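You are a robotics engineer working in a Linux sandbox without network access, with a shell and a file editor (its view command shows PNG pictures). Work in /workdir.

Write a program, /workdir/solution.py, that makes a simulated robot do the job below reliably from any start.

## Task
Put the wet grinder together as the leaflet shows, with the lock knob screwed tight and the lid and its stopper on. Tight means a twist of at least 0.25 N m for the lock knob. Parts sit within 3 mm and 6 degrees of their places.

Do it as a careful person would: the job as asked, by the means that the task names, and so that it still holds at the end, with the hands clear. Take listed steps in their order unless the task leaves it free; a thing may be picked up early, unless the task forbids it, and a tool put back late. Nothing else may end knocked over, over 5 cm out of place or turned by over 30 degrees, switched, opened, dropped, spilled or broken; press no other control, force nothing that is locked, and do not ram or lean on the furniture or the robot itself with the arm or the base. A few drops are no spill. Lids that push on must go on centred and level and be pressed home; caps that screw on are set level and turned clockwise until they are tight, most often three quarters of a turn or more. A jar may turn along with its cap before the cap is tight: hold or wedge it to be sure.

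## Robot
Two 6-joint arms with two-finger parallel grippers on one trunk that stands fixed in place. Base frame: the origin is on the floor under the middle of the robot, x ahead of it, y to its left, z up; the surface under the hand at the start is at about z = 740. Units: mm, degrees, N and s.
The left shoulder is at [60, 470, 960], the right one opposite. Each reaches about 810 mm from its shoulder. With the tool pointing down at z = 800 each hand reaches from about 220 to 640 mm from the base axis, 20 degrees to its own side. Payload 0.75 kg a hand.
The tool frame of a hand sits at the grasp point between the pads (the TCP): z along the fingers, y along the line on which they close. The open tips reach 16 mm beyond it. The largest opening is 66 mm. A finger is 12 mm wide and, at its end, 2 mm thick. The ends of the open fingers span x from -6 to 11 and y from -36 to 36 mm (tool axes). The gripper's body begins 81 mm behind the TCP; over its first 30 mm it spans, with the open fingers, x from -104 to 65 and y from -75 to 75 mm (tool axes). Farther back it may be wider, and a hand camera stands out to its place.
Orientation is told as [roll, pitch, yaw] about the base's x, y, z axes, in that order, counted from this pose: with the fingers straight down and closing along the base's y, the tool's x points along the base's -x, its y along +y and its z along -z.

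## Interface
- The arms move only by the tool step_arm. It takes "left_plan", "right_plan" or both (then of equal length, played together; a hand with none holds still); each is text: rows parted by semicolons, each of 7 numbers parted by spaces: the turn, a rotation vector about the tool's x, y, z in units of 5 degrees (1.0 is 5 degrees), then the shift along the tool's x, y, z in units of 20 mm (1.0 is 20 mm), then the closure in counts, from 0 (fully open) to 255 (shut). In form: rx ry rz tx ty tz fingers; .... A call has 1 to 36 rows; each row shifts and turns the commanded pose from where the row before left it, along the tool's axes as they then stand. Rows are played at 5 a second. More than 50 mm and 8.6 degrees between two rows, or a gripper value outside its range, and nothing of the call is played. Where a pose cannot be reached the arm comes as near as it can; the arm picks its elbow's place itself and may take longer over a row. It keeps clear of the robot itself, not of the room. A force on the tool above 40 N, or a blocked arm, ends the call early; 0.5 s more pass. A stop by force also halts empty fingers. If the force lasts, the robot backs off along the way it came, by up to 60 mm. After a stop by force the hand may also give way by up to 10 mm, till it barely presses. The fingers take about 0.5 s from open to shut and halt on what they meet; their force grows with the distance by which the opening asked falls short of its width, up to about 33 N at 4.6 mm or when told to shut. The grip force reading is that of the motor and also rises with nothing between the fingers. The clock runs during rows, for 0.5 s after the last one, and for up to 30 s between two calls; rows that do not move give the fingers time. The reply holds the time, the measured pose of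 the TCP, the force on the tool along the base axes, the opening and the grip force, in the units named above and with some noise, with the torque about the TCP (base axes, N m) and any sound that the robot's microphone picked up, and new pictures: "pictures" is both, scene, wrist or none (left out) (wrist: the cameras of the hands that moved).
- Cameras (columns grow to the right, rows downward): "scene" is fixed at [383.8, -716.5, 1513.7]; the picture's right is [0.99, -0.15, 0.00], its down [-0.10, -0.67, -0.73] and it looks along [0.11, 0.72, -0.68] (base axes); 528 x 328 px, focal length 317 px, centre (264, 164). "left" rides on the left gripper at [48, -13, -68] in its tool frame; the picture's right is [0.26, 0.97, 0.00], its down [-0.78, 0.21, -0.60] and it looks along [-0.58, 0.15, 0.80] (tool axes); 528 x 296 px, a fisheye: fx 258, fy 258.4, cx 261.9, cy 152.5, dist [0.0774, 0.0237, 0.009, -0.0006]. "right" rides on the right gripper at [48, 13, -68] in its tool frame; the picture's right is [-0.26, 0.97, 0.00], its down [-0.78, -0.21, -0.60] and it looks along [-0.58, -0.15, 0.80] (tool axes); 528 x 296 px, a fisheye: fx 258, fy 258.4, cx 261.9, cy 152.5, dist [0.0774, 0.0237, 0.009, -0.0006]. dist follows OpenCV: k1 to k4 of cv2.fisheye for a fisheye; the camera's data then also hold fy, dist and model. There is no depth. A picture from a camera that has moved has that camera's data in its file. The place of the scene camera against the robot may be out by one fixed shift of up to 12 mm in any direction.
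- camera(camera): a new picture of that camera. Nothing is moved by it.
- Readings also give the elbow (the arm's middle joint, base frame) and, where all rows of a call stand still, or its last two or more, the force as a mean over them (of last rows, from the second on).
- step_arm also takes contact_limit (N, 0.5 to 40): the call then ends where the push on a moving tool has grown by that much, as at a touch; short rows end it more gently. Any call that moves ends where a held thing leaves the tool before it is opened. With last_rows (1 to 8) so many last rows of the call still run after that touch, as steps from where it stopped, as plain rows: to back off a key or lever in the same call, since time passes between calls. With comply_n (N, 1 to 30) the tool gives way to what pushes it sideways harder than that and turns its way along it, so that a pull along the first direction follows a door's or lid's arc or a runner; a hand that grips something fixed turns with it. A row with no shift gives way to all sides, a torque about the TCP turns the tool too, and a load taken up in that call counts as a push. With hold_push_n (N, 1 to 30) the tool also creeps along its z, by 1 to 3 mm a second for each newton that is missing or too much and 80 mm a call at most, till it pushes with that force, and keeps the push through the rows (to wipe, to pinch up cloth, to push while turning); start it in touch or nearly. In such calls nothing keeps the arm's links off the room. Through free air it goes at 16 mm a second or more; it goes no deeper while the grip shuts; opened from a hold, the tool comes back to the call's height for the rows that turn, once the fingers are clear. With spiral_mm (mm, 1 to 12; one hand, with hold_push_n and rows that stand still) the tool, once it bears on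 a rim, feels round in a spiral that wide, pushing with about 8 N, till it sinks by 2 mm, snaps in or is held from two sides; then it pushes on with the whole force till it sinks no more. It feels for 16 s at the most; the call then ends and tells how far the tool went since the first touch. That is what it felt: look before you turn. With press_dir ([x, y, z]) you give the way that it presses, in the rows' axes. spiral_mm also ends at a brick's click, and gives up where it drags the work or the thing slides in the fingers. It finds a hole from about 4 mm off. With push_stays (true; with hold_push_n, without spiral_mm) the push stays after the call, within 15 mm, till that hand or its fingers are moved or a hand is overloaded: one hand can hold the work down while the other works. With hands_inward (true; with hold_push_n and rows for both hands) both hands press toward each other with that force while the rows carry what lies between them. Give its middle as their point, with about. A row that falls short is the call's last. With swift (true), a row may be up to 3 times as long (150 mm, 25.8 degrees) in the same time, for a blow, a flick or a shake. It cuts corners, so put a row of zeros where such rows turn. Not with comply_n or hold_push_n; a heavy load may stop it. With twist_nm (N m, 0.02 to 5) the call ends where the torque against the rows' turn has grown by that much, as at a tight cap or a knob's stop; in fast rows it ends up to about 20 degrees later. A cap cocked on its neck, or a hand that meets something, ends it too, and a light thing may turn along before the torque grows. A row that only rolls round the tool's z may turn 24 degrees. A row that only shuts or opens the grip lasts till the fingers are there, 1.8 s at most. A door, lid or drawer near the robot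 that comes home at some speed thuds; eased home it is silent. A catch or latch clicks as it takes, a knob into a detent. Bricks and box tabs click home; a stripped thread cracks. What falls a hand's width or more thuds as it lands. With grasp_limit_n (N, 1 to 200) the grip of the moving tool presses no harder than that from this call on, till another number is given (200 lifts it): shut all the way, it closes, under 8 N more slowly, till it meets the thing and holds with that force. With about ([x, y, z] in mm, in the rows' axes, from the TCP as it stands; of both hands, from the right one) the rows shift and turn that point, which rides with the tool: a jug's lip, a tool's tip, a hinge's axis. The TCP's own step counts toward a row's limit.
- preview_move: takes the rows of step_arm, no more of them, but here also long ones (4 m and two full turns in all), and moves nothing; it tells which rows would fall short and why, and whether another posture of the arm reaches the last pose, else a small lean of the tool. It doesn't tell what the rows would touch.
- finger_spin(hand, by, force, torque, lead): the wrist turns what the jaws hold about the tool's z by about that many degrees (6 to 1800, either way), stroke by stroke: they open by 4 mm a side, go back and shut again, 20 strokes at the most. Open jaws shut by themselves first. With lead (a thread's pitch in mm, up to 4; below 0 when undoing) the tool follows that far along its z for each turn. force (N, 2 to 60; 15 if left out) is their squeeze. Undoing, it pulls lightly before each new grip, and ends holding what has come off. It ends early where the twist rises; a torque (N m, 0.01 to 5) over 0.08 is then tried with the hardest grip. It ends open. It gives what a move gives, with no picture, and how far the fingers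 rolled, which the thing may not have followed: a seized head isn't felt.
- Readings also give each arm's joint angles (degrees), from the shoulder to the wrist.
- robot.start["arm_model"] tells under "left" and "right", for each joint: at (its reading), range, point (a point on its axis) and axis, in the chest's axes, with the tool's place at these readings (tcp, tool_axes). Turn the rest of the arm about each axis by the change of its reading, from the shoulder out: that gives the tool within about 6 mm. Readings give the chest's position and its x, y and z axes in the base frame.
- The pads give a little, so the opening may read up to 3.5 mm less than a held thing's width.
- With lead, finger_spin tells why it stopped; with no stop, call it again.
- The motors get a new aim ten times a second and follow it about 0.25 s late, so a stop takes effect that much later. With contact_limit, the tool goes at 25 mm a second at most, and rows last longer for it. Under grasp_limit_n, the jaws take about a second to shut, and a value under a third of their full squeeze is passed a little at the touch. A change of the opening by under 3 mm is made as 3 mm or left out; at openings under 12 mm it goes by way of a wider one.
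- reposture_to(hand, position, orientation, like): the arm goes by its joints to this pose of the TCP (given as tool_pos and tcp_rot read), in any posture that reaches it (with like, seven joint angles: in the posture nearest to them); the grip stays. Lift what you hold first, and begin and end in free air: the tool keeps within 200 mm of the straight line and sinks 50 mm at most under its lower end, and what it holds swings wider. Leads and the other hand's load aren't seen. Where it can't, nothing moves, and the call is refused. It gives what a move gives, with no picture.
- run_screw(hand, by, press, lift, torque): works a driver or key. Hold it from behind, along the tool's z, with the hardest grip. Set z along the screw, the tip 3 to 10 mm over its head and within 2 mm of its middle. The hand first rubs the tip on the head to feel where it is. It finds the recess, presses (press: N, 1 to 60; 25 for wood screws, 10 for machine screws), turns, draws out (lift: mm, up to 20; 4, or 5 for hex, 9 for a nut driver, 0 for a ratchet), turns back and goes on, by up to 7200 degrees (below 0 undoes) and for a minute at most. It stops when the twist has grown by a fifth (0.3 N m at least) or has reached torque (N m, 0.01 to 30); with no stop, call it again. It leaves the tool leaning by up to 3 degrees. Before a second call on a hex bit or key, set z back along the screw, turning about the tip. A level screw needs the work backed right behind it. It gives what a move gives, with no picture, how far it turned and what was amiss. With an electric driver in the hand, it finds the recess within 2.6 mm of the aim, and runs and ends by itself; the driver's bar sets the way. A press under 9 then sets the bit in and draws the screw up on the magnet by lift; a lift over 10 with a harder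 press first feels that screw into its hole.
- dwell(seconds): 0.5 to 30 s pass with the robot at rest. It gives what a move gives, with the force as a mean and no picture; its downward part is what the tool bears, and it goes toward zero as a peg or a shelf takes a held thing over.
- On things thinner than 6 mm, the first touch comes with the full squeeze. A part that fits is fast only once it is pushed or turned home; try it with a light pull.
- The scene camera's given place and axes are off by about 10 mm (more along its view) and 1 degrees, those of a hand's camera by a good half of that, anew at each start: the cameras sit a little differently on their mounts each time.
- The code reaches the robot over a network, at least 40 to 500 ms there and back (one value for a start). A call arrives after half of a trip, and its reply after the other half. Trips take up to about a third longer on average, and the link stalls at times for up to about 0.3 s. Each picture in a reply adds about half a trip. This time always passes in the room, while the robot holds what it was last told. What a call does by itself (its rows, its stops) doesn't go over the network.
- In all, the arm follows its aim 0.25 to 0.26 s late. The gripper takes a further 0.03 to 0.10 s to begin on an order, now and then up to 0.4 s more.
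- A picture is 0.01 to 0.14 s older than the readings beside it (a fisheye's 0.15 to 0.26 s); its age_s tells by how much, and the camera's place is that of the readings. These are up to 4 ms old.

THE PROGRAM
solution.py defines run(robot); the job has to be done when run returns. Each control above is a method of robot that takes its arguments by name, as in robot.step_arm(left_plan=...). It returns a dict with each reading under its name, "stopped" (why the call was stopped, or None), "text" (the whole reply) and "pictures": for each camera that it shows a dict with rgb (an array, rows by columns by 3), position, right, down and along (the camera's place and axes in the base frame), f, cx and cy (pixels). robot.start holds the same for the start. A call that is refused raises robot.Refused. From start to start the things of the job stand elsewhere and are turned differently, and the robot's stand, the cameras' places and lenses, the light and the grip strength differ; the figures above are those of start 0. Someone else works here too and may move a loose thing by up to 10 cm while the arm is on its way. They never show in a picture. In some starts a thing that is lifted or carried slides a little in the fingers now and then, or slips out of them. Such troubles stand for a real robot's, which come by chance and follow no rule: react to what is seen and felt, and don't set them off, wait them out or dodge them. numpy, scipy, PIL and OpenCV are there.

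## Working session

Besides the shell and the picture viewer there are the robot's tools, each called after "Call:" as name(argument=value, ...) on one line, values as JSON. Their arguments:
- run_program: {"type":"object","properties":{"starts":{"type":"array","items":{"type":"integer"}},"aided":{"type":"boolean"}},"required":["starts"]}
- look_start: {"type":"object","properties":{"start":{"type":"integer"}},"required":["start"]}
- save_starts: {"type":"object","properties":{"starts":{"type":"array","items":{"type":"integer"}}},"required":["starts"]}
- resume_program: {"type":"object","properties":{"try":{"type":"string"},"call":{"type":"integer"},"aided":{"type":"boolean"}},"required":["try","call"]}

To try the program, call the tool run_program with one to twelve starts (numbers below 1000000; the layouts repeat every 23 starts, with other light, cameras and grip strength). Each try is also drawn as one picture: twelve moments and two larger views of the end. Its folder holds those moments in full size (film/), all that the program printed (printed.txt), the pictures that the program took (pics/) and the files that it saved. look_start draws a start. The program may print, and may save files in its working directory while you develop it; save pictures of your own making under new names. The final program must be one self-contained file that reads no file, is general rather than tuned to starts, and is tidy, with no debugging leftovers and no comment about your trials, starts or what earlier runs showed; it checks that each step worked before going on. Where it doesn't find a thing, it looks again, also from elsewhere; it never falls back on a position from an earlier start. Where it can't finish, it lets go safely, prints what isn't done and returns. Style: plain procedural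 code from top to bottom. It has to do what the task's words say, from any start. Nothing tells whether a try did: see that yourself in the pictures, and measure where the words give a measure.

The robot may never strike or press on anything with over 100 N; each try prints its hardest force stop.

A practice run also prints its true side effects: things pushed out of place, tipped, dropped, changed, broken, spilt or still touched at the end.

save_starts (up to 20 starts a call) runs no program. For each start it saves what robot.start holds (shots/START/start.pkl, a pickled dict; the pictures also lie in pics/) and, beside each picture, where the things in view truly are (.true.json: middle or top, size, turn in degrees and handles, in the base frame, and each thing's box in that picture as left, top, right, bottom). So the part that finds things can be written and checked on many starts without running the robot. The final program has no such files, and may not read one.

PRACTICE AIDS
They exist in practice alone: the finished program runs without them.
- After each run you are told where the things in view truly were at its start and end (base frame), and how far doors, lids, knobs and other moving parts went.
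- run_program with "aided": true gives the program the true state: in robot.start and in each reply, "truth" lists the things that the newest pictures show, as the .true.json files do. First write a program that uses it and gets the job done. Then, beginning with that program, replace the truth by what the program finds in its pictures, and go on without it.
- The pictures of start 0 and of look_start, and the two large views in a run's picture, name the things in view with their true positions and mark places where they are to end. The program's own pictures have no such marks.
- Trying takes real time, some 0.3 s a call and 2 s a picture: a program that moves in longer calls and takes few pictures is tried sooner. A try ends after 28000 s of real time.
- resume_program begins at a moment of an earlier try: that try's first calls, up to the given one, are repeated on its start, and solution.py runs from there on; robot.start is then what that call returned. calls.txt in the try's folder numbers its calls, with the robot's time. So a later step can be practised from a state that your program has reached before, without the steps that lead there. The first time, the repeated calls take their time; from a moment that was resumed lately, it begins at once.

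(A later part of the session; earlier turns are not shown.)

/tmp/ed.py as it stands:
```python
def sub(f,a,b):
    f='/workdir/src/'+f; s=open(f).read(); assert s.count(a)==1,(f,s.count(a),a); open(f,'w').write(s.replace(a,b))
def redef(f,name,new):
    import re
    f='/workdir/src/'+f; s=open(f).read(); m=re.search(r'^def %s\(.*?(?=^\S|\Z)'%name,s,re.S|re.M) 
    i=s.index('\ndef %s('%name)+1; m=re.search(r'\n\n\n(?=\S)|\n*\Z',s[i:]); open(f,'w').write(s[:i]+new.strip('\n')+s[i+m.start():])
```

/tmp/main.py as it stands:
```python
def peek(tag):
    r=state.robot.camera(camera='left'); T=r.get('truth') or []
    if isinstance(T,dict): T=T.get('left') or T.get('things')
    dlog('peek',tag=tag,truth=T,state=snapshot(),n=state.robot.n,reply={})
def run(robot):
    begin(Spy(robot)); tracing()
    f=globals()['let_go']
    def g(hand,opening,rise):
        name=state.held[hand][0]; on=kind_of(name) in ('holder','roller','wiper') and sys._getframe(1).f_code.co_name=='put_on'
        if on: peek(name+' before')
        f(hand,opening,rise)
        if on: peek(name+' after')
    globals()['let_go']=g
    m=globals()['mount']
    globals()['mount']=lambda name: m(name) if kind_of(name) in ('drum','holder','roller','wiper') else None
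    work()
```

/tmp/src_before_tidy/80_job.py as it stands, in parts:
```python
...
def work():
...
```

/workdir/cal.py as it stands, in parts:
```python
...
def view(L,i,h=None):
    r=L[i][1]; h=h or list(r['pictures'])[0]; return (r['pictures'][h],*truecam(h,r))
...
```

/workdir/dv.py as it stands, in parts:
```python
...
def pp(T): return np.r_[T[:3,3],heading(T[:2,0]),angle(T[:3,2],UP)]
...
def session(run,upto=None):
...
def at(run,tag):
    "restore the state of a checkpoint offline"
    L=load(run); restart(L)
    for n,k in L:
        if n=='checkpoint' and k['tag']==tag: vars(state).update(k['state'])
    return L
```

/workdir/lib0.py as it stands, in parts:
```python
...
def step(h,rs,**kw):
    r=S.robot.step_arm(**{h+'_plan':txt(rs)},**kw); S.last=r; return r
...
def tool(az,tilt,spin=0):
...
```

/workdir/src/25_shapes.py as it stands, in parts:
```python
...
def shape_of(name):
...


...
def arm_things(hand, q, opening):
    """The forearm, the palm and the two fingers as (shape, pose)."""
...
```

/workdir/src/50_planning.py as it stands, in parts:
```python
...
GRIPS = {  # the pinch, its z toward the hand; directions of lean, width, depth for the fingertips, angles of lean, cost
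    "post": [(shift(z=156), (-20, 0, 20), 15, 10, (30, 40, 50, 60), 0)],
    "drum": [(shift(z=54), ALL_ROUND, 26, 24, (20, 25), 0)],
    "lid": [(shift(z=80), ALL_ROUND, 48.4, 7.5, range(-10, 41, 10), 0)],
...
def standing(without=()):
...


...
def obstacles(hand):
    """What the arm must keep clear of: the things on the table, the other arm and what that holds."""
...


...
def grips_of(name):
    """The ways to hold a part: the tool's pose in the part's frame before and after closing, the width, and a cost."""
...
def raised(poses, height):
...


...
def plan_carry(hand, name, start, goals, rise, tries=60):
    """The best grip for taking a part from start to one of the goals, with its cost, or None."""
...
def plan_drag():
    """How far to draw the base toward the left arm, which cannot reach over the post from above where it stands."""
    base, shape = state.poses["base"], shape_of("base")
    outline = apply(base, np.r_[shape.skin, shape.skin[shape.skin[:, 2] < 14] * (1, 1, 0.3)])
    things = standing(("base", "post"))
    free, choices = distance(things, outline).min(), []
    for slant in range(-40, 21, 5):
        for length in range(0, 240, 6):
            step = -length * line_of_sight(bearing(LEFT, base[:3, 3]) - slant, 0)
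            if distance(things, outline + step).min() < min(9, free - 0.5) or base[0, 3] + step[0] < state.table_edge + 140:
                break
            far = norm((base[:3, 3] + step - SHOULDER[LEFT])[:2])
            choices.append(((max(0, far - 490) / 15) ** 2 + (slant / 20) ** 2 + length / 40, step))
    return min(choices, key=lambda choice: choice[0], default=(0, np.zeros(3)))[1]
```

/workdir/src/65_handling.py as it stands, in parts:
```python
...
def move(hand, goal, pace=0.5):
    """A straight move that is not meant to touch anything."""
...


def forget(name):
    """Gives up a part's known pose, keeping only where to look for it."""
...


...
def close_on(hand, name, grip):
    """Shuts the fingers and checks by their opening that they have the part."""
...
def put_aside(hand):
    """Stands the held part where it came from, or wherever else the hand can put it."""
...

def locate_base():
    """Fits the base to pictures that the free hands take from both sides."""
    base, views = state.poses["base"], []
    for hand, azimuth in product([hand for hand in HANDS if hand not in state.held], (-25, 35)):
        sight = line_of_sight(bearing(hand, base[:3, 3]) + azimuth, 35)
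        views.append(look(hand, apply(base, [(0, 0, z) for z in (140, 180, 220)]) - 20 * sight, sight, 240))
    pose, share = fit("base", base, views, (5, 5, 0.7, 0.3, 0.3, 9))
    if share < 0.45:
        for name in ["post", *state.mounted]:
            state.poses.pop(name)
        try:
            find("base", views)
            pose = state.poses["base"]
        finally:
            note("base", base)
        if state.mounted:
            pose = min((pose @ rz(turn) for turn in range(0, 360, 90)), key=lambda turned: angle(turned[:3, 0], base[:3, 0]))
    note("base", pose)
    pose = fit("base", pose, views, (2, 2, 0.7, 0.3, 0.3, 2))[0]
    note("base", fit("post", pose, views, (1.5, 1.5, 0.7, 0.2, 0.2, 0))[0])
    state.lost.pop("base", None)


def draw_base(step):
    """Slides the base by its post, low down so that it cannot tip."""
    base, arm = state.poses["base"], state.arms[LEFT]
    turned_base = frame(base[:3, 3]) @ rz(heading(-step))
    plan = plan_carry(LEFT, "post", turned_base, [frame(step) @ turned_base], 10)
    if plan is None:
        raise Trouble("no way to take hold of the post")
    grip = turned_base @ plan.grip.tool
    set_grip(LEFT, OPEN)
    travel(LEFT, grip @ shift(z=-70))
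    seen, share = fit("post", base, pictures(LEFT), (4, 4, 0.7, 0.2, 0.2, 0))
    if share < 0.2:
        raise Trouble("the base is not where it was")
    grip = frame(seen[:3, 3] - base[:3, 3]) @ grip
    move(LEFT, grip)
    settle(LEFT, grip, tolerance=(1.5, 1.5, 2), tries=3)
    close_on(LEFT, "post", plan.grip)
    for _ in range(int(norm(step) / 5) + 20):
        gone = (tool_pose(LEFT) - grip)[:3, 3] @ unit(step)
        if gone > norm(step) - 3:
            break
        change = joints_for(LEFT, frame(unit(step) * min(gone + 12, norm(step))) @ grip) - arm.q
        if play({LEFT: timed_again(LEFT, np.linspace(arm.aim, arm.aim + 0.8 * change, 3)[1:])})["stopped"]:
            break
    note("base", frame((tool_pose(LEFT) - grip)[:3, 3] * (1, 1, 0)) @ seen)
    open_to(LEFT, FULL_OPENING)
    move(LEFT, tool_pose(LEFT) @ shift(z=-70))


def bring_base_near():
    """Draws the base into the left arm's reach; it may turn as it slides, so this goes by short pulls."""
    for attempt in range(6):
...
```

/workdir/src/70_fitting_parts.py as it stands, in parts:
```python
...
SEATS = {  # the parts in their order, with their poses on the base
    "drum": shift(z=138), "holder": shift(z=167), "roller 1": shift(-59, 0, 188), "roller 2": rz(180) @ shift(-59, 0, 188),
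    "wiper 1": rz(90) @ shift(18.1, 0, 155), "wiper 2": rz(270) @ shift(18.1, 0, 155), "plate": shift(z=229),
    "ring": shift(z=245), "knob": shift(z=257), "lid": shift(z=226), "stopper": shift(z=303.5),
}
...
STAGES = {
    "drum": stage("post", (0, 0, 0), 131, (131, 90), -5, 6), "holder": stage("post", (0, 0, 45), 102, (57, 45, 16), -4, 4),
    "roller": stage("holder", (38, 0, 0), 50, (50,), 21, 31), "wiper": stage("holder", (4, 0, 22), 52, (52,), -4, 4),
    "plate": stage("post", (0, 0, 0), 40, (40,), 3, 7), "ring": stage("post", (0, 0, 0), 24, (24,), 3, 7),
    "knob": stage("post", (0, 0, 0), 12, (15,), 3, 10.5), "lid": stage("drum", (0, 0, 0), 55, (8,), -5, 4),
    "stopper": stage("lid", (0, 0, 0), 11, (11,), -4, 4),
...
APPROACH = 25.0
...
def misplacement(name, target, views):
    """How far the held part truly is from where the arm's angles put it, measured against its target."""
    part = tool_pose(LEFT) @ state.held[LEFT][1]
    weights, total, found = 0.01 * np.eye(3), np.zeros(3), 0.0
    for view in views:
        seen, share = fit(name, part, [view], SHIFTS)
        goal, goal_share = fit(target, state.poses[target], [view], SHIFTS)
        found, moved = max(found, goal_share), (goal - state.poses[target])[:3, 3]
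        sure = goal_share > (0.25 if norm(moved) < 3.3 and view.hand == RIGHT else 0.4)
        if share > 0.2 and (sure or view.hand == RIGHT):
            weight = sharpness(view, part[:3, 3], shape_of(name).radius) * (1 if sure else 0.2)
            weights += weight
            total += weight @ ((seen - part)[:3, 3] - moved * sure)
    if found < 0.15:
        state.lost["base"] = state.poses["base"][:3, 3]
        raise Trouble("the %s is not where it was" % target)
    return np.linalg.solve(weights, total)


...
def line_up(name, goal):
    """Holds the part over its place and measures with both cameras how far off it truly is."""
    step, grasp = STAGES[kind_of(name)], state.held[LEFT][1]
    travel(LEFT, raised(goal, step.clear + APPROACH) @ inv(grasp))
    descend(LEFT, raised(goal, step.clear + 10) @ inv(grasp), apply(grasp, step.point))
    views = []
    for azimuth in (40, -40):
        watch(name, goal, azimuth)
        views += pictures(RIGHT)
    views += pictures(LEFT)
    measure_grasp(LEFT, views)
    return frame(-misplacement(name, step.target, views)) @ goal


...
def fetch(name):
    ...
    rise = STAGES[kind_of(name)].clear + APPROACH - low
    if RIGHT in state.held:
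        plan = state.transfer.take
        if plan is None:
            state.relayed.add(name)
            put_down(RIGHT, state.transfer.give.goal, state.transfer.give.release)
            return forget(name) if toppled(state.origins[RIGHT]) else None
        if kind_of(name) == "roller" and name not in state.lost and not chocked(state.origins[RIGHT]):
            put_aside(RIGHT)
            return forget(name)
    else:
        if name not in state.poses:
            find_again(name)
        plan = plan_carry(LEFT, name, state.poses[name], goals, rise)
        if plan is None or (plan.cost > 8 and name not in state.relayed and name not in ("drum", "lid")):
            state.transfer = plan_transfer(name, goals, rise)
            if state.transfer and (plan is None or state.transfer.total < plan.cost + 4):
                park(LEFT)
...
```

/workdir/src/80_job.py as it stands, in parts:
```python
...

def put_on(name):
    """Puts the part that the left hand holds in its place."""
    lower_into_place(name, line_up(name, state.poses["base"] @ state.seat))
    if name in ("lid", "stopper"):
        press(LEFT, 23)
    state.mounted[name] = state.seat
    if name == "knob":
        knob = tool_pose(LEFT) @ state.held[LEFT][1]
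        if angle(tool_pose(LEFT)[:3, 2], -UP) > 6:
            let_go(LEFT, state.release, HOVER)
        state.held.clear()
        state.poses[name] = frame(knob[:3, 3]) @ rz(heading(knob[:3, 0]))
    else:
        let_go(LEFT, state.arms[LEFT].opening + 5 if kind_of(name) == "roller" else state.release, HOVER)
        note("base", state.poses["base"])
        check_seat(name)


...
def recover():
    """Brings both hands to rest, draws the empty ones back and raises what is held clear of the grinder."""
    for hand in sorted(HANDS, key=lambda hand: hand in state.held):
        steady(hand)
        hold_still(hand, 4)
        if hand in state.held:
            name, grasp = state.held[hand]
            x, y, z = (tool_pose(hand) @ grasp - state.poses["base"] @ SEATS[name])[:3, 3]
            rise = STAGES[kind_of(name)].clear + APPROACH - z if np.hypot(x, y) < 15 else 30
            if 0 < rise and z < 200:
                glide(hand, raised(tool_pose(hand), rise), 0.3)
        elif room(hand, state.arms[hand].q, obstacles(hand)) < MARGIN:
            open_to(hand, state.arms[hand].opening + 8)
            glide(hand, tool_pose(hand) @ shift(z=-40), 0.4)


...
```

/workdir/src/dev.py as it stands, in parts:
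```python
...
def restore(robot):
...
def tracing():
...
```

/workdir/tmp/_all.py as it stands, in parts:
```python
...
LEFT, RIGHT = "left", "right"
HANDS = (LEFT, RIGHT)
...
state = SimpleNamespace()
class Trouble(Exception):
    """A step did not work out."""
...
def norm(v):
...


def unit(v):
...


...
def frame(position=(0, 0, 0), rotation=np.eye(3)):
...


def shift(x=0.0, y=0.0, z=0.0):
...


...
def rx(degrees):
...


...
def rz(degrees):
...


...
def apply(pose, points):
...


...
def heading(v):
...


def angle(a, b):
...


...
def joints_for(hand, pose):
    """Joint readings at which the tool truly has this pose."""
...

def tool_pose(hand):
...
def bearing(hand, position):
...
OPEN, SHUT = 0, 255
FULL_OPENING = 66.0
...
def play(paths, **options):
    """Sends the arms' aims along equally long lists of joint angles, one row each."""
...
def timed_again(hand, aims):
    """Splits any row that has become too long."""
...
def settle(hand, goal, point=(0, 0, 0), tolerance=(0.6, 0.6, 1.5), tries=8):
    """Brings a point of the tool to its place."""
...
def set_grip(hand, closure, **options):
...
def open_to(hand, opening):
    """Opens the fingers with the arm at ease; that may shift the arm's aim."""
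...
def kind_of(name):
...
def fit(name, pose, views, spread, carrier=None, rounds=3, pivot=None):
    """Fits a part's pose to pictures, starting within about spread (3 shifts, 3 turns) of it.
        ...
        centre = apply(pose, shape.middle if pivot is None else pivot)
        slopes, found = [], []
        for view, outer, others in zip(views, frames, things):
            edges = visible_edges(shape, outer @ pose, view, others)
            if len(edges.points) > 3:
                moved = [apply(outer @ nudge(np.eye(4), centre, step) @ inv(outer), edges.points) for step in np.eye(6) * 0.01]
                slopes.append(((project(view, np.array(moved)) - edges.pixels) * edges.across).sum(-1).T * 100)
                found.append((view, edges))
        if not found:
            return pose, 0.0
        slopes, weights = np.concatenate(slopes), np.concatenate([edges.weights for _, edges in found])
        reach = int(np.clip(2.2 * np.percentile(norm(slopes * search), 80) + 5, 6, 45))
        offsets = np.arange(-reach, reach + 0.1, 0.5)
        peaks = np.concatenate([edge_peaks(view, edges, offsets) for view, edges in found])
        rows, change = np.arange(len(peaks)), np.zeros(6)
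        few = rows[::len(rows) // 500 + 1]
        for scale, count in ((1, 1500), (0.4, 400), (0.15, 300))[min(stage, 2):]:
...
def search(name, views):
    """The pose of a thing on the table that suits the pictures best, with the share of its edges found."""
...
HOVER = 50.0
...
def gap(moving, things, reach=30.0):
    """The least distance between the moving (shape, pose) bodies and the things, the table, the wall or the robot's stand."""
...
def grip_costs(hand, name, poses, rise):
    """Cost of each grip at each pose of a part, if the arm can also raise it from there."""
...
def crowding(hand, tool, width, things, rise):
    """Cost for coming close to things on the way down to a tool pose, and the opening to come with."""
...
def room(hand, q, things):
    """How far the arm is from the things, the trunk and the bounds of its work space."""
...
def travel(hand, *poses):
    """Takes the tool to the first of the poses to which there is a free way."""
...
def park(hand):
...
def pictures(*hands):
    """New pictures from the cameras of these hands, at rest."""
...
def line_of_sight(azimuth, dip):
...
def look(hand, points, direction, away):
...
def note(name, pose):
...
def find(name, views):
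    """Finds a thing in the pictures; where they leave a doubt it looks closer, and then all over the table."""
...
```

```bash
cd /workdir && export OMP_NUM_THREADS=1 && cp -r src /tmp/src_039 && cat > /tmp/e.py <<'EOF'
exec(open('/tmp/ed.py').read())
redef('65_handling.py','locate_base','''
def search_base(views):
    """The pose of a base that has left its place; with parts on it, it keeps the nearest quarter turn."""
    base = state.poses["base"]
    for name in ["post", *state.mounted]:
        state.poses.pop(name)
    try:
        find("base", views)
        turns = [state.poses["base"] @ rz(turn) for turn in (range(0, 360, 90) if state.mounted else (0,))]
    finally:
        note("base", base)
    return min(turns, key=lambda turned: angle(turned[:3, 0], base[:3, 0]))


def locate_base():
    """Fits the base to pictures that the free hands take from both sides; a doubtful find is looked at anew."""
    for _ in range(3):
        base, views = state.poses["base"], []
        for hand, azimuth in product([hand for hand in HANDS if hand not in state.held], (-25, 35)):
            sight = line_of_sight(bearing(hand, base[:3, 3]) + azimuth, 35)
            views.append(look(hand, apply(base, [(0, 0, z) for z in (140, 180, 220)]) - 20 * sight, sight, 240))
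        pose, share = fit("base", base, views, (5, 5, 0.7, 0.3, 0.3, 9))
        note("base", pose if share > 0.45 else search_base(views[-2:]))
        if share > 0.45:
            break
    pose = fit("base", state.poses["base"], views, (2, 2, 0.7, 0.3, 0.3, 2))[0]
    note("base", fit("post", pose, views, (1.5, 1.5, 0.7, 0.2, 0.2, 0))[0])
    state.lost.pop("base", None)
''')
redef('65_handling.py','draw_base','''
def draw_base(step):
    """Slides the base by its post, or by the hub of the drum on it, low down so that it cannot tip."""
    handle, arm = "drum" if state.mounted else "post", state.arms[LEFT]
    pose = state.poses[handle]
    turned = frame(pose[:3, 3]) @ rz(heading(-step))
    plan = plan_carry(LEFT, handle, turned, [frame(step) @ turned], 10)
    if plan is None:
        raise Trouble("no way to take hold of the %s" % handle)
    grip = turned @ plan.grip.tool
    set_grip(LEFT, OPEN)
    travel(LEFT, grip @ shift(z=-70))
    seen, share = fit(handle, pose, pictures(LEFT), (4, 4, 0.7, 0.2, 0.2, 0))
    if share < 0.2:
        raise Trouble("the base is not where it was")
    error = frame((seen - pose)[:3, 3])
    grip = error @ grip
    move(LEFT, grip)
    settle(LEFT, grip, tolerance=(1.5, 1.5, 2), tries=3)
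    close_on(LEFT, handle, plan.grip)
    for _ in range(int(norm(step) / 5) + 20):
        gone = (tool_pose(LEFT) - grip)[:3, 3] @ unit(step)
        if gone > norm(step) - 3:
            break
        change = joints_for(LEFT, frame(unit(step) * min(gone + 12, norm(step))) @ grip) - arm.q
        if play({LEFT: timed_again(LEFT, np.linspace(arm.aim, arm.aim + 0.8 * change, 3)[1:])})["stopped"]:
            break
    note("base", frame((tool_pose(LEFT) - grip)[:3, 3] * (1, 1, 0)) @ error @ state.poses["base"])
    open_to(LEFT, FULL_OPENING)
    move(LEFT, tool_pose(LEFT) @ shift(z=-70))
''')
sub('50_planning.py','things = standing(("base", "post"))','things = standing(("base", "post", *state.mounted))')
sub('70_fitting_parts.py','''    step, grasp = STAGES[kind_of(name)], state.held[LEFT][1]
    travel(LEFT, raised(goal, step.clear + APPROACH)''','''    step, grasp = STAGES[kind_of(name)], state.held[LEFT][1]
    park(RIGHT)
    travel(LEFT, raised(goal, step.clear + APPROACH)''')
sub('70_fitting_parts.py','''            put_aside(RIGHT)
            return forget(name)''','''            state.origins[RIGHT] = state.origins[RIGHT] @ rx(6)  # off any edge, so that it settles on a flat
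            put_aside(RIGHT)
            return forget(name)''')
sub('80_job.py','''            put_on(name)
        else:''','''            put_on(name)
        elif len(state.mounted) < 2 and not state.held and norm(plan_drag()) > 25:
            bring_base_near()
        else:''')
sub('80_job.py','''            rise = STAGES[kind_of(name)].clear + APPROACH - z if np.hypot(x, y) < 15 else 30
''','''            cramped = room(hand, state.arms[hand].q, obstacles(hand)) < 12
            rise = STAGES[kind_of(name)].clear + APPROACH - z if np.hypot(x, y) < 15 else 30 * cramped
''')
EOF
python3 /tmp/e.py && grep -h "fit base in locate_base" runs/03[459]*/printed.txt | awk '{print $7,$8}' | sort | uniq -c | awk '{printf "%s%s x%s, ",$2,$3,$1}'; cp /tmp/resume.py /tmp/main.py; python3 - <<'EOF'
open('/tmp/main.py','w').write('''def run(robot):
    restore(robot); tracing()
    m=globals()['mount']
    globals()['mount']=lambda name: m(name) if kind_of(name) in ('drum','holder') else None
    work()
''')
EOF
python3 mk.py 039_start105 'trouble 106'
```

```text
llrr:0.12 x1, llrr:0.22 x1, llrr:0.37 x2, llrr:0.52 x1, llrr:0.57 x3, llrr:0.58 x2, llrr:0.59 x1, llrr:0.60 x4, llrr:0.61 x3, llrr:0.62 x2, llrr:0.63 x16, llrr:0.64 x19, llrr:0.65 x7, llrr:0.66 x6, llrr:0.67 x12, llrr:0.68 x6, llrr:0.69 x8, llrr:0.70 x2, llrr:0.71 x2, rr:0.08 x1, rr:0.64 x1, call 106
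```

Call:
resume_program(try="039_start105", call=106)

```text
start 105: the program ran to its end; ended at 1056 s after 762 calls; force stops 0; side effects: none; picture: runs/040_start105/film.png
truly, at the start (base frame, mm): grinder base middle [472.0, 78.0, 875.0], turned -84.0 degrees; grinder drum middle [371.0, 357.0, 795.0], turned 82.0 degrees; roller holder middle [632.0, -243.0, 777.0], turned -173.0 degrees; stone roller middle [414.0, -131.0, 782.0], turned -92.0 degrees; batter wiper middle [379.0, -361.0, 785.0], turned -92.0 degrees; stone roller middle [411.0, -236.0, 782.0], turned -92.0 degrees; batter wiper middle [439.0, -363.0, 785.0], turned -92.0 degrees; pressure plate middle [693.0, -135.0, 748.0], turned 101.0 degrees; buffer ring middle [505.0, -93.0, 754.0], turned -41.0 degrees; grinder lid middle [698.0, 485.0, 791.0], turned -24.0 degrees; lid stopper middle [520.0, -285.0, 763.0], turned -46.0 degrees; lock knob middle [501.0, -393.0, 760.0], turned 0.0 degrees; draining board middle [482.0, -256.0, 751.0], turned -92.0 degrees; draining board middle [524.0, 396.0, 744.0], turned -88.0 degrees
truly, at the end (base frame, mm): grinder base middle [399.0, 57.0, 875.0], turned -92.0 degrees; grinder drum middle [401.0, 57.0, 926.0], turned 47.0 degrees; roller holder middle [376.0, 90.0, 925.0], turned -91.0 degrees; stone roller middle [414.0, -131.0, 782.0], turned -92.0 degrees; batter wiper middle [379.0, -361.0, 785.0], turned -92.0 degrees; stone roller middle [411.0, -236.0, 782.0], turned -92.0 degrees; batter wiper middle [439.0, -363.0, 785.0], turned -92.0 degrees; pressure plate middle [693.0, -135.0, 748.0], turned 101.0 degrees; grinder lid middle [698.0, 485.0, 791.0], turned -24.0 degrees; lid stopper middle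 [520.0, -285.0, 763.0], turned -46.0 degrees; lock knob middle [501.0, -393.0, 760.0], turned 0.0 degrees; draining board middle [524.0, 396.0, 744.0], turned -88.0 degrees; draining board middle [482.0, -256.0, 751.0], turned -92.0 degrees; lunch carrier leaflet middle [-40.0, 691.0, 1113.0], turned 0.0 degrees
 short 22.7 push 13.7
   [582] descend short 22.7 push 5.4
   [592] descend short 23.1 push 4.1
   [601] descend short 23.2 push 6.7
   [610] descend short 23.4 push 4.6
   [619] descend short 22.9 push 15.3
   [628] descend short 22.4 push 5.1
   [637] descend short 21.9 push 11.1
   [646] descend short 22.1 push 7.9
   [655] descend short 21.9 push 7.6
   [664] descend short 22.5 push 5.5
   [673] descend short 23.2 push 13.5
Trouble: the holder does not go into its place.
== trouble 673: call 673 t 868 cpu 28 wall 1488
   [693] fit holder in fitted by l: 0.29 d [-4.1  1.1 -6.5 -1.8 -6.4 -0.9]
   [693] fit holder in fitted by rrl: 0.35 d [-0.8 -0.8 -2.1  0.1 -5.4  1.1]
   [693] fit holder in fitted by rrl: 0.45 d [ -4.8   0.3  -7.4  -1.  -14.5   0. ]
   [693] fit holder in misplacement by r: 0.40 d [-0.3 -0.5  0.   0.  -0.   0. ]
   [693] fit post in misplacement by r: 0.19 d [ 6.5  0.6 -0.6 -0.   0.   0. ]
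   [693] fit holder in misplacement by r: 0.60 d [-1.  -0.6  0.2 -0.   0.   0. ]
   [693] fit post in misplacement by r: 0.15 d [ 2.8 -2.9  1.9  0.   0.  -0. ]
   [693] fit holder in misplacement by l: 0.45 d [0.2 0.4 0.1 0.  0.  0. ]
   [693] fit post in misplacement by l: 0.41 d [-3.  -0.4  0.1  0.  -0.   0. ]
   [693] misplacement [ 2.49  0.59 -0.22]
== holder lined up: call 693 t 901 cpu 32 wall 1539
   [703] descend short 0.0 push -0.3
   [717] descend short 0.0 push 0.2
   [717] descend short 0.0 push 0.2
   [727] descend short 6.9 push 4.7
   [737] descend short 6.8 push 4.8
   [747] descend short 6.7 push 4.1
   [755] descend short 6.3 push 6.7
   [763] descend short 6.1 push 3.5
   [777] descend short 5.7 push 8.7
   [787] descend short 5.7 push 8.4
   [798] descend short 5.9 push 4.6
   [809] descend short 5.9 push 8.9
   [826] descend short 6.1 push -2.6
   [837] descend short 0.0 push -0.1
   [842] descend short 0.0 push -0.8
   [856] descend short 0.0 push 0.0
   [859] descend short 0.0 push 0.2
   [864] fit holder in check_seat by l: 0.23 d [-6.   1.3 -7.  -0.2 -0.3  0.6]
== holder on: call 864 t 1047 cpu 34 wall 1887
== roller 1 on: call 864 t 1047 cpu 34 wall 1887
== roller 2 on: call 864 t 1047 cpu 34 wall 1887
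== wiper 1 on: call 864 t 1047 cpu 34 wall 1887
== wiper 2 on: call 864 t 1047 cpu 34 wall 1887
== plate on: call 864 t 1047 cpu 34 wall 1887
== ring on: call 864 t 1047 cpu 34 wall 1887
== knob on: call 864 t 1047 cpu 34 wall 1887
== lid on: call 864 t 1047 cpu 34 wall 1887
== stopper on: call 864 t 1047 cpu 34 wall 1887
DONE
```

```bash
cd /workdir && grep -v "descend short" runs/040_start105/printed.txt | cut -c1-130 | head -75
```

```text
   [112] fit base in locate_base by rr: 0.08 d [-5.8  4.  -0.   0.  -0.  -6.1]
   [112] search base [397.5  57.1 739.7  -1.    0.1] 0.60
   [118] fit base in locate_base by rr: 0.64 d [ 0.1  0.2 -0.2 -0.  -0.1 -0.8]
   [118] fit base in locate_base by rr: 0.64 d [ 0.1  0.  -0.1 -0.  -0.   0. ]
   [118] fit post in locate_base by rr: 0.65 d [-0.3  0.1  0.   0.  -0.   0. ]
   [133] fit drum in fitted by l: 0.55 d [ 1.5 -0.2  0.4 -0.3 -0.6  0.2]
   [133] fit drum in fitted by rrl: 0.37 d [-1.3  0.  -0.1 -0.   0.3 -0. ]
   [133] fit drum in fitted by rrl: 0.37 d [ 0.1 -0.2 -0.1  0.1 -0.   0. ]
   [133] fit drum in misplacement by r: 0.51 d [-0.7 -1.8  0.5  0.   0.  -0. ]
   [133] fit post in misplacement by r: 0.52 d [ 0.2 -0.4  1.   0.  -0.   0. ]
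   [133] fit drum in misplacement by r: 0.41 d [ 2.9  1.8  0.1 -0.   0.   0. ]
   [133] fit post in misplacement by r: 0.62 d [ 0.2  0.1  0.2  0.  -0.   0. ]
   [133] fit drum in misplacement by l: 0.50 d [-1.1  0.6 -0.4 -0.  -0.  -0. ]
   [133] fit post in misplacement by l: 0.00 d [0. 0. 0. 0. 0. 0.]
   [133] misplacement [-0.38  0.43  0.36]
== drum lined up: call 133 t 265 cpu 5 wall 364
   [207] fit drum in check_seat by l: 0.65 d [ 1.4 -1.  -4.7  0.2  0.3  0. ]
== drum on: call 207 t 330 cpu 6 wall 503
   [207] plan_drag [-23.67  34.7   -0.  ] from [397.6  57.5 739.4  88.3   0.1]
   [219] fit base in locate_base by llrr: 0.46 d [ 0.2  1.1 -0.1 -0.  -0.  -0.4]
   [219] fit base in locate_base by llrr: 0.46 d [ 0.  -0.  -0.1 -0.  -0.   0. ]
   [219] fit post in locate_base by llrr: 0.44 d [ 0.2 -0.8 -0.1  0.   0.  -0. ]
   [219] plan_drag [-23.7   34.67  -0.  ] from [398.1  57.8 739.2  87.8   0.2]
   [225] fit drum in draw_base by l: 0.65 d [ 0.3 -0.8  0.1  0.  -0.   0. ]
   [228] close_on left drum opening 25.1
   [232] stopped: stopped in row 2 (left hand): the held thing left the tool; the commanded pose is now the measured one
   [236] draw_base [380.3  87.8 739.3  87.8   0.2]
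   [248] fit base in locate_base by llrr: 0.06 d [ 8.8  0.9 -0.   0.  -0.   6.9]
   [248] search base [396.8  58.  740.    0.9   0.1] 0.19
   [260] search base [396.5  58.1 739.2   0.4   0.1] 0.23
   [286] stopped: stopped in row 27 (right hand): the arm was blocked (hand on something outside); the commanded pose is now the m
Trouble: the right arm was stopped on its way.
== trouble 287: call 287 t 487 cpu 15 wall 716
   [291] plan_drag [-3.85  4.6  -0.  ] from [380.3  87.8 739.3  87.8   0.2]
   [295] fit holder in confirm by r: 0.56 d [ 0.2  0.5 -0.3 -0.2  0.1 -0.1]
   [297] fit holder in confirm by r: 0.55 d [ 0.1  0.2 -0.5 -0.   0.1  0. ]
   [303] close_on right holder opening 27.8
   [305] fit holder in fitted by r: 0.60 d [-0.5 -0.2 -0.3 -0.5  0.2 -0.3]
== holder fetch 305: call 305 t 511 cpu 17 wall 765
   [308] fit holder in fitted by r: 0.56 d [ 0.1  0.  -0.1 -0.  -0.2 -0.1]
== holder fetch 319: call 319 t 529 cpu 18 wall 792
   [319] plan_drag [-3.85  4.6  -0.  ] from [380.3  87.8 739.3  87.8   0.2]
   [325] fit holder in confirm by l: 0.43 d [ 0.7  1.5 -0.2  0.  -0.   0.3]
   [327] fit holder in confirm by l: 0.41 d [ 0.  -0.3 -0.3 -0.  -0.1  0. ]
Trouble: the left hand was held up short of its goal.
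== trouble 338: call 338 t 554 cpu 19 wall 828
   [346] plan_drag [-3.85  4.6  -0.  ] from [380.3  87.8 739.3  87.8   0.2]
   [350] fit holder in confirm by l: 0.45 d [-0.1  0.1 -0.1 -0.   0.   0. ]
   [352] fit holder in confirm by l: 0.43 d [ 0.2 -0.3 -0.1 -0.  -0.1  0. ]
Trouble: the left hand was held up short of its goal.
== trouble 366: call 366 t 582 cpu 19 wall 876
   [374] plan_drag [-3.85  4.6  -0.  ] from [380.3  87.8 739.3  87.8   0.2]
   [378] fit holder in confirm by l: 0.45 d [-0.   0.1 -0.1 -0.   0.  -0. ]
   [380] fit holder in confirm by l: 0.41 d [ 0.1 -0.1 -0.  -0.  -0.  -0. ]
Trouble: the left hand was held up short of its goal.
== trouble 394: call 394 t 610 cpu 20 wall 917
   [402] plan_drag [-3.85  4.6  -0.  ] from [380.3  87.8 739.3  87.8   0.2]
   [406] fit holder in confirm by l: 0.46 d [-0.1  0.2  0.   0.  -0.   0. ]
   [408] fit holder in confirm by l: 0.41 d [ 0.1 -0.1  0.1 -0.   0.   0. ]
Trouble: the left hand was held up short of its goal.
== trouble 423: call 423 t 640 cpu 21 wall 962
   [431] plan_drag [-3.85  4.6  -0.  ] from [380.3  87.8 739.3  87.8   0.2]
   [435] fit holder in confirm by l: 0.47 d [-0.1 -0.2  0.  -0.  -0.   0. ]
   [437] fit holder in confirm by l: 0.41 d [ 0.1  0.2  0.  -0.  -0.  -0. ]
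   [451] close_on left holder opening 27.3
   [453] fit holder in fitted by l: 0.46 d [ 0.1 -0.6 -0.5  0.5 -0.1  1.1]
== holder held: call 453 t 672 cpu 21 wall 1021
   [468] fit holder in fitted by l: 0.51 d [ 0.2  0.1 -0.1 -0.1  0.1 -0.1]
   [468] fit holder in fitted by rrl: 0.45 d [ 0.1 -0.6 -0.5  0.4 -0.2  0.8]
   [468] fit holder in fitted by rrl: 0.45 d [ 0.4 -0.5 -0.6  0.4 -0.2  0.7]
   [468] fit holder in misplacement by r: 0.38 d [-0.2 -0.9 -0.2  0.  -0.   0. ]
   [468] fit post in misplacement by r: 0.17 d [ 5.3  0.3 -0.9 -0.   0.   0. ]
   [468] fit holder in misplacement by r: 0.61 d [-1.5 -1.1  0.2 -0.  -0.   0. ]
   [468] fit post in misplacement by r: 0.13 d [ 0.1  0.2  0.3 -0.  -0.   0. ]
   [468] fit holder in misplacement by l: 0.46 d [ 0.2 -0.3 -0.4  0.   0.   0. ]
```

```bash
cd /workdir && cat > /tmp/a.py <<'EOF'
import re,glob,collections
D=collections.defaultdict(list); C=collections.defaultdict(list)
for f in sorted(glob.glob('runs/03[14590]*/printed.txt')+glob.glob('runs/040*/printed.txt')):
    rows=collections.defaultdict(list)
    for l in open(f):
        m=re.match(r'\s+\[(\d+)\] fit (.+) in misplacement by (\w): ([\d.]+)',l)
        if m: rows[m[1]].append((m[2],m[3],float(m[4])))
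        m=re.match(r'\s+\[(\d+)\] fit (.+) in check_seat by (\w): ([\d.]+)',l)
        if m: C[m[2].split()[0]].append((float(m[4]),f[5:8]+f[14:-12]))
    for n,r in rows.items():
        if len(r)==6: D[r[0][0].split()[0]].append((max(r[1][2],r[3][2]),r[5][2],f[5:8]+f[14:-12]))
for k,v in D.items(): print(k,len(v),sorted(v)[:7])
for k,v in C.items(): print('seat',k,len(v),sorted(v)[:5])
EOF
python3 /tmp/a.py; grep -n "held up short" runs/03*/printed.txt | wc -l; grep -n -A22 "== holder fetch 319" runs/040_start105/printed.txt | cut -c1-120 | head -5
```

```text
drum 38 [(0.12, 0.0, '039105'), (0.54, 0.0, '03598'), (0.58, 0.0, '03036'), (0.59, 0.0, '03452'), (0.59, 0.0, '03454'), (0.59, 0.0, '039101'), (0.6, 0.0, '03034')]
holder 39 [(0.17, 0.39, '040105'), (0.19, 0.41, '040105'), (0.39, 0.44, '03039'), (0.4, 0.41, '039101'), (0.41, 0.0, '03596'), (0.44, 0.0, '03596'), (0.45, 0.01, '03142')]
roller 62 [(0.15, 0.45, '03999'), (0.16, 0.33, '03034'), (0.17, 0.39, '03142'), (0.17, 0.44, '039121'), (0.19, 0.24, '03039'), (0.19, 0.38, '03141'), (0.19, 0.39, '03593')]
wiper 56 [(0.2, 0.08, '03137'), (0.26, 0.04, '03137'), (0.26, 0.09, '03039'), (0.26, 0.17, '03038'), (0.27, 0.0, '035108'), (0.27, 0.17, '03464'), (0.27, 0.18, '03039')]
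plate 20 [(0.48, 0.0, '03454'), (0.52, 0.0, '03464'), (0.54, 0.5, '03448'), (0.55, 0.0, '03598'), (0.56, 0.0, '03141'), (0.56, 0.0, '035108'), (0.57, 0.5, '035113')]
ring 19 [(0.45, 0.44, '035113'), (0.5, 0.57, '03039'), (0.52, 0.47, '03141'), (0.53, 0.35, '03140'), (0.53, 0.43, '03044'), (0.54, 0.43, '03022'), (0.55, 0.41, '03454')]
knob 18 [(0.39, 0.0, '03464'), (0.46, 0.0, '03448'), (0.47, 0.0, '03454'), (0.48, 0.42, '035108'), (0.48, 0.58, '035113'), (0.49, 0.0, '03143'), (0.51, 0.0, '03597')]
lid 18 [(0.56, 0.0, '03141'), (0.57, 0.0, '03039'), (0.59, 0.0, '03038'), (0.61, 0.0, '03135'), (0.61, 0.0, '03142'), (0.61, 0.0, '035113'), (0.61, 0.0, '03597')]
stopper 18 [(0.25, 0.38, '03142'), (0.27, 0.64, '03039'), (0.35, 0.67, '03598'), (0.35, 0.68, '03597'), (0.35, 0.76, '03448'), (0.36, 0.63, '03038'), (0.36, 0.72, '03022')]
seat drum 34 [(0.49, '035113'), (0.5, '03452'), (0.52, '03462'), (0.53, '03140'), (0.53, '03143')]
seat holder 33 [(0.23, '040105'), (0.32, '03452'), (0.39, '03039'), (0.39, '03044'), (0.39, '03448')]
seat roller 58 [(0.06, '03038'), (0.06, '03039'), (0.06, '035113'), (0.07, '035108'), (0.08, '03038')]
seat wiper 55 [(0.34, '03137'), (0.36, '035108'), (0.37, '035108'), (0.38, '03454'), (0.41, '03039')]
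seat plate 20 [(0.38, '03448'), (0.46, '03039'), (0.46, '03137'), (0.48, '035108'), (0.49, '03044')]
seat ring 19 [(0.18, '03137'), (0.27, '03454'), (0.32, '03141'), (0.32, '035108'), (0.33, '03039')]
seat lid 18 [(0.75, '03142'), (0.77, '03038'), (0.77, '03137'), (0.77, '035113'), (0.78, '03039')]
seat stopper 18 [(0.5, '03464'), (0.5, '03598'), (0.51, '03022'), (0.51, '03140'), (0.52, '03143')]
5
46:== holder fetch 319: call 319 t 529 cpu 18 wall 792
47-   [319] plan_drag [-3.85  4.6  -0.  ] from [380.3  87.8 739.3  87.8   0.2]
48-   [325] fit holder in confirm by l: 0.43 d [ 0.7  1.5 -0.2  0.  -0.   0.3]
49-   [327] fit holder in confirm by l: 0.41 d [ 0.  -0.3 -0.3 -0.  -0.1  0. ]
50-Trouble: the left hand was held up short of its goal.
```

```bash
cd /workdir && export OMP_NUM_THREADS=1 && cat > /tmp/e.py <<'EOF'
exec(open('/tmp/ed.py').read())
redef('65_handling.py','search_base','''
def search_base(views):
    """The pose of a base that has left its place, with the quarter turn that is nearest to its former one."""
    base = state.poses["base"]
    for name in ["base", "post", *state.mounted]:
        del state.poses[name]
    pose, share = search("base", views)
    return pose @ rz(90 * round((heading(base[:3, 0]) - heading(pose[:3, 0])) / 90)) if share > 0.12 else base
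''')
redef('65_handling.py','locate_base','''
def locate_base():
    """Fits the base to pictures that the free hands take from both sides; after a search it takes new ones."""
    for attempt in range(5):
        base, views = state.poses["base"], []
        for hand, azimuth in product([hand for hand in HANDS if hand not in state.held], (-25, 35)):
            sight = line_of_sight(bearing(hand, base[:3, 3]) + azimuth + 15 * (attempt // 2), 35)
            views.append(look(hand, apply(base, [(0, 0, z) for z in (140, 180, 220)]) - 20 * sight, sight, 240))
        pose, share = fit("base", base, views, (5, 5, 0.7, 0.3, 0.3, 9))
        if share > (0.33 if state.mounted else 0.45) - 0.03 * attempt:
            note("base", pose)
            pose = fit("base", pose, views, (2, 2, 0.7, 0.3, 0.3, 2))[0]
            state.lost.pop("base", None)
            return note("base", fit("post", pose, views, (1.5, 1.5, 0.7, 0.2, 0.2, 0))[0])
        note("base", search_base(views[-2:]))
    raise Trouble("the base was not found")
''')
redef('65_handling.py','draw_base','''
def draw_base(step):
    """Slides the base by its post, low down so that it cannot tip."""
    base, arm = state.poses["base"], state.arms[LEFT]
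    turned_base = frame(base[:3, 3]) @ rz(heading(-step))
    plan = plan_carry(LEFT, "post", turned_base, [frame(step) @ turned_base], 10)
    if plan is None:
        raise Trouble("no way to take hold of the post")
    grip, state.lost["base"] = turned_base @ plan.grip.tool, base[:3, 3]
    set_grip(LEFT, OPEN)
    travel(LEFT, grip @ shift(z=-70))
    seen, share = fit("post", base, pictures(LEFT), (4, 4, 0.7, 0.2, 0.2, 0))
    if share < 0.2:
        raise Trouble("the base is not where it was")
    grip = frame(seen[:3, 3] - base[:3, 3]) @ grip
    move(LEFT, grip)
    settle(LEFT, grip, tolerance=(1.5, 1.5, 2), tries=3)
    close_on(LEFT, "post", plan.grip)
    for _ in range(int(norm(step) / 5) + 20):
        gone = (tool_pose(LEFT) - grip)[:3, 3] @ unit(step)
        if gone > norm(step) - 3:
            break
        change = joints_for(LEFT, frame(unit(step) * min(gone + 12, norm(step))) @ grip) - arm.q
        if play({LEFT: timed_again(LEFT, np.linspace(arm.aim, arm.aim + 0.8 * change, 3)[1:])})["stopped"]:
            break
    note("base", frame((tool_pose(LEFT) - grip)[:3, 3] * (1, 1, 0)) @ seen)
    open_to(LEFT, FULL_OPENING)
    move(LEFT, tool_pose(LEFT) @ shift(z=-70))
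''')
sub('50_planning.py','''    "post": [(shift(z=156), (-20, 0, 20), 15, 10, (30, 40, 50, 60), 0)],
''','''    "post": [(shift(z=156), (-20, 0, 20), 15, 10, (30, 40, 50, 60), 0),
             (shift(z=192), (90, 270), 26, 24, (20, 25), 15)],  # with the drum on, by its hub
''')
sub('70_fitting_parts.py','''        found, moved = max(found, goal_share), (goal - state.poses[target])[:3, 3]
''','''        found |= goal_share > 0.27 and view.hand == RIGHT if target == "post" else goal_share > 0.15
        moved = (goal - state.poses[target])[:3, 3]
''')
sub('70_fitting_parts.py','0.01 * np.eye(3), np.zeros(3), 0.0','0.01 * np.eye(3), np.zeros(3), False')
sub('70_fitting_parts.py','    if found < 0.15:','    if not found:')
EOF
python3 /tmp/e.py && cat > /tmp/a.py <<'EOF'
exec(open('/workdir/dv.py').read())
L=at('040_start105','drum on')
base=state.poses['base']; step=plan_drag(); tb=frame(base[:3,3])@rz(heading(-step))
p=plan_carry(LEFT,'post',tb,[frame(step)@tb],10); print(step,len(grips_of('post')),p and (p.cost,p.grip.width,joints_for(LEFT,tb@p.grip.tool),joints_for(LEFT,tb@p.grip.tool@shift(z=-70)),room(LEFT,joints_for(LEFT,tb@p.grip.tool@shift(z=-70)),standing())))
L,V=session('040_start105','trouble 287'); state.mounted={'drum':SEATS['drum']}; note('base',state.poses['base'])
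vs=[v for v in V if 236<v.n<=248]; b=search_base(vs[-2:]); print(pp(b)); note('base',b); print(fit('base',b,vs,(5,5,.7,.3,.3,9))[1])
EOF
python3 /tmp/a.py; python3 mk.py 040_start105 'drum on'
```

```text
[-23.67  34.7   -0.  ] 16 None
[396.75  58.02 739.99  90.92   0.08]
0.35066930857910705
call 207
```

```bash
cd /workdir && export OMP_NUM_THREADS=1 && cat > /tmp/a.py <<'EOF'
exec(open('/workdir/dv.py').read())
L=at('040_start105','drum on')
base=state.poses['base']; step=plan_drag(); tb=frame(base[:3,3])@rz(heading(-step))
G=grips_of('post'); c=grip_costs(LEFT,'post',[tb],HOVER)[0]
for g,x in zip(G[-4:],c[-4:]):
    T=tb@g.tool; print(g.width,x,joints_for(LEFT,T),crowding(LEFT,T,26,standing(['post']),HOVER),crowding(LEFT,T,26,standing(['post','drum']),HOVER),[gap([b],standing(['post'])) for b in arm_things(LEFT,joints_for(LEFT,T),50)],[ (n,round(gap(arm_things(LEFT,joints_for(LEFT,T),50)[2:],[(shape_of(n),p)]),1)) for n,p in state.poses.items() if n in('drum','base','post')])
EOF
python3 /tmp/a.py; grep -n -A12 '"drum"' src/25_shapes.py | head -50
```

```text
26 15.926839454639243 [ 57.04  38.6   57.27 -18.01  84.94  93.6 ] (np.float64(0.25), 50) (np.float64(0.0), 50) [np.float64(30.0), np.float64(16.28125), np.float64(11.5), np.float64(12.5)] [('base', np.float64(30.0)), ('post', np.float64(17.0)), ('drum', np.float64(11.5))]
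26 15.980151254155116 [ 58.83  39.    57.79 -22.98  85.22  96.02] (np.float64(1.265625), 50) (np.float64(0.0), 50) [np.float64(30.0), np.float64(11.5), np.float64(11.5), np.float64(12.5)] [('base', np.float64(30.0)), ('post', np.float64(17.0)), ('drum', np.float64(11.5))]
26 16.53315344674228 [  42.99   41.4    52.25   21.45   90.29 -102.92] (np.float64(0.390625), 50) (np.float64(0.0), 50) [np.float64(30.0), np.float64(15.8125), np.float64(12.5), np.float64(11.5)] [('base', np.float64(30.0)), ('post', np.float64(17.0)), ('drum', np.float64(11.5))]
26 16.724875527738362 [  41.28   42.59   51.34   26.16   91.83 -104.5 ] (np.float64(1.265625), 50) (np.float64(0.0), 50) [np.float64(30.0), np.float64(11.5), np.float64(12.5), np.float64(11.5078125)] [('base', np.float64(30.0)), ('post', np.float64(17.0)), ('drum', np.float64(11.5))]
153:        "drum": make_shape([turned("any", (8.5, 0), (104, 0), (104, 90), (107, 94), (106, 95.5), (102.5, 95.5), (102, 17.3), (94, 17.4),
154-                                   (13, 17.3), (13, 74.5), (8.5, 74.5))], 6),
155-        "holder": make_shape(holder, 3),
156-        "roller": make_shape([turned("stone", (0, -25), (31, -25), (33.7, -22), (33.7, 22), (31, 25), (0, 25)),
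157-                              turned("any", (0, 24), (5, 24), (5, 34.5), (8.6, 34.5), (8.6, 41.3), (0, 41.3)),
158-                              turned("cream", (0, -26.5), (11, -26.5), (11, -24), (0, -24))], 3, ry(-90)),
159-        "wiper": make_shape([prism("teal", blade, -2.5, 2.5), prism("teal", rectangle(0, 7.6, 22, 74), -8.7, 8.7)], 3, rx(-90)),
160-        "plate": make_shape([turned("cream", (4.3, 0), (30.8, 0), (30.8, 4), (14, 5.5), (14, 16), (4.3, 16))], 3),
161-        "ring": make_shape([turned("orange", (4.3, 0), (11.9, 0), (11.9, 12), (4.3, 12))], 2),
162-        "knob": make_shape([prism("black", circle(18.5 + 1.05 * np.cos(6 * turns) + 0.15 * np.cos(12 * turns)), 9.5, 22.3),
163-                            turned("black", (4, 0), (10, 0), (10, 11), (4, 11)), turned("black", (0, 21), (17, 21), (17, 24), (0, 24))], 2),
164-        "lid": make_shape([turned("red", (99.5, 7.5), (107.5, 7.5), (107.5, 10.7), (99.5, 10.7)),
165-                           turned("clear", (0, 0), (99, 0), (99, 50), (90, 60), (23, 70), (0, 70)),
```

```bash
cd /workdir && export OMP_NUM_THREADS=1 && cat > /tmp/e.py <<'EOF'
exec(open('/tmp/ed.py').read())
sub('65_handling.py','turned_base, [frame(step) @ turned_base], 10)','turned_base, [turned_base if state.mounted else frame(step) @ turned_base], 10)')
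EOF
python3 /tmp/e.py; python3 mk.py 040_start105 'drum on'
```

```text
call 207
```

Call:
resume_program(try="040_start105", call=207)

```text
start 105: the program ran to its end; ended at 534 s after 141 calls; force stops 0; side effects: none; picture: runs/041_start105/film.png
truly, at the start (base frame, mm): grinder base middle [472.0, 78.0, 875.0], turned -84.0 degrees; grinder drum middle [371.0, 357.0, 795.0], turned 82.0 degrees; roller holder middle [632.0, -243.0, 777.0], turned -173.0 degrees; stone roller middle [414.0, -131.0, 782.0], turned -92.0 degrees; batter wiper middle [379.0, -361.0, 785.0], turned -92.0 degrees; stone roller middle [411.0, -236.0, 782.0], turned -92.0 degrees; batter wiper middle [439.0, -363.0, 785.0], turned -92.0 degrees; pressure plate middle [693.0, -135.0, 748.0], turned 101.0 degrees; buffer ring middle [505.0, -93.0, 754.0], turned -41.0 degrees; grinder lid middle [698.0, 485.0, 791.0], turned -24.0 degrees; lid stopper middle [520.0, -285.0, 763.0], turned -46.0 degrees; lock knob middle [501.0, -393.0, 760.0], turned 0.0 degrees; draining board middle [482.0, -256.0, 751.0], turned -92.0 degrees; draining board middle [524.0, 396.0, 744.0], turned -88.0 degrees
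truly, at the end (base frame, mm): grinder base middle [375.0, 81.0, 875.0], turned -95.0 degrees; grinder drum middle [377.0, 82.0, 926.0], turned 40.0 degrees; roller holder middle [377.0, 81.0, 938.0], turned -95.0 degrees; stone roller middle [414.0, -131.0, 782.0], turned -92.0 degrees; batter wiper middle [379.0, -361.0, 785.0], turned -92.0 degrees; stone roller middle [411.0, -236.0, 782.0], turned -92.0 degrees; batter wiper middle [439.0, -363.0, 785.0], turned -92.0 degrees; pressure plate middle [693.0, -135.0, 748.0], turned 101.0 degrees; grinder lid middle [698.0, 485.0, 791.0], turned -24.0 degrees; lid stopper middle [520.0, -285.0, 763.0], turned -46.0 degrees; lock knob middle [501.0, -393.0, 760.0], turned 0.0 degrees; draining board middle [524.0, 396.0, 744.0], turned -88.0 degrees; draining board middle [482.0, -256.0, 751.0], turned -92.0 degrees; lunch carrier leaflet middle [-40.0, 691.0, 1113.0], turned 0.0 degrees
e by llrr: 0.43 d [ 0.6  0.8  0.1 -0.   0.  -0. ]
   [249] plan_drag [ 0. -0.  0.] from [375.   82.1 738.7  84.9   0.1]
   [249] plan_drag [ 0. -0.  0.] from [375.   82.1 738.7  84.9   0.1]
   [255] fit holder in confirm by r: 0.55 d [-0.2  0.4 -0.5 -0.2  0.3 -0.1]
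   [257] fit holder in confirm by r: 0.52 d [ 0.4 -0.1 -0.3 -0.  -0.   0. ]
   [264] close_on right holder opening 28.1
   [266] fit holder in fitted by r: 0.58 d [-0.6 -0.3  0.  -0.1 -0.4 -0.3]
== holder fetch 266: call 266 t 431 cpu 7 wall 399
   [269] fit holder in fitted by r: 0.46 d [-0.  -0.   0.   0.  -0.2  0.1]
   [273] fit holder in hand_over by l: 0.57 d [ 0.4 -0.7  0.2 -0.3  0.3 -0.2]
   [275] fit holder in hand_over by l: 0.51 d [ 0.  -0.3 -0.2 -0.1  0.1 -0.1]
   [278] close_on left holder opening 27.3
   [284] fit holder in fitted by l: 0.45 d [ 0.4  0.1 -0.1 -0.1 -0.3  0. ]
== holder held: call 286 t 462 cpu 8 wall 462
   [298] fit holder in fitted by l: 0.43 d [-0.1 -0.2 -0.2  0.6 -0.4  0.2]
   [298] fit holder in fitted by rrl: 0.38 d [ 0.2  0.8  0.4 -1.2  0.5  0. ]
   [298] fit holder in fitted by rrl: 0.38 d [ 0.1  0.6  0.2 -0.7  0.2  0.2]
   [298] fit holder in misplacement by r: 0.32 d [-0.  -0.8  1.1  0.  -0.   0. ]
   [298] fit post in misplacement by r: 0.40 d [-1.5  0.2  0.8  0.  -0.   0. ]
   [298] fit holder in misplacement by r: 0.59 d [-0.5 -0.2 -0.  -0.  -0.   0. ]
   [298] fit post in misplacement by r: 0.51 d [ 0.  -0.1 -0.4  0.   0.  -0. ]
   [298] fit holder in misplacement by l: 0.39 d [ 0.3 -0.1  0.3 -0.  -0.   0. ]
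   [298] fit post in misplacement by l: 0.42 d [-1.8  0.   0.1  0.  -0.   0. ]
   [298] misplacement [ 1.28  0.25 -0.17]
== holder lined up: call 298 t 482 cpu 12 wall 505
   [310] descend short 0.0 push -2.9
   [315] descend short 0.0 push -5.5
   [315] descend short 0.0 push -5.5
   [322] descend short 0.0 push -0.8
   [326] descend short 0.0 push -1.2
   [334] descend short 0.0 push -0.8
   [339] descend short 4.7 push 5.8
   [344] fit holder in check_seat by l: 0.45 d [-0.4 -0.5 -3.1  0.2 -0.2  0.2]
== holder on: call 344 t 525 cpu 13 wall 587
== roller 1 on: call 344 t 525 cpu 13 wall 587
== roller 2 on: call 344 t 525 cpu 13 wall 587
== wiper 1 on: call 344 t 525 cpu 13 wall 587
== wiper 2 on: call 344 t 525 cpu 13 wall 587
== plate on: call 344 t 525 cpu 13 wall 587
== ring on: call 344 t 525 cpu 13 wall 587
== knob on: call 344 t 525 cpu 13 wall 587
== lid on: call 344 t 525 cpu 13 wall 587
== stopper on: call 344 t 525 cpu 13 wall 587
DONE
```

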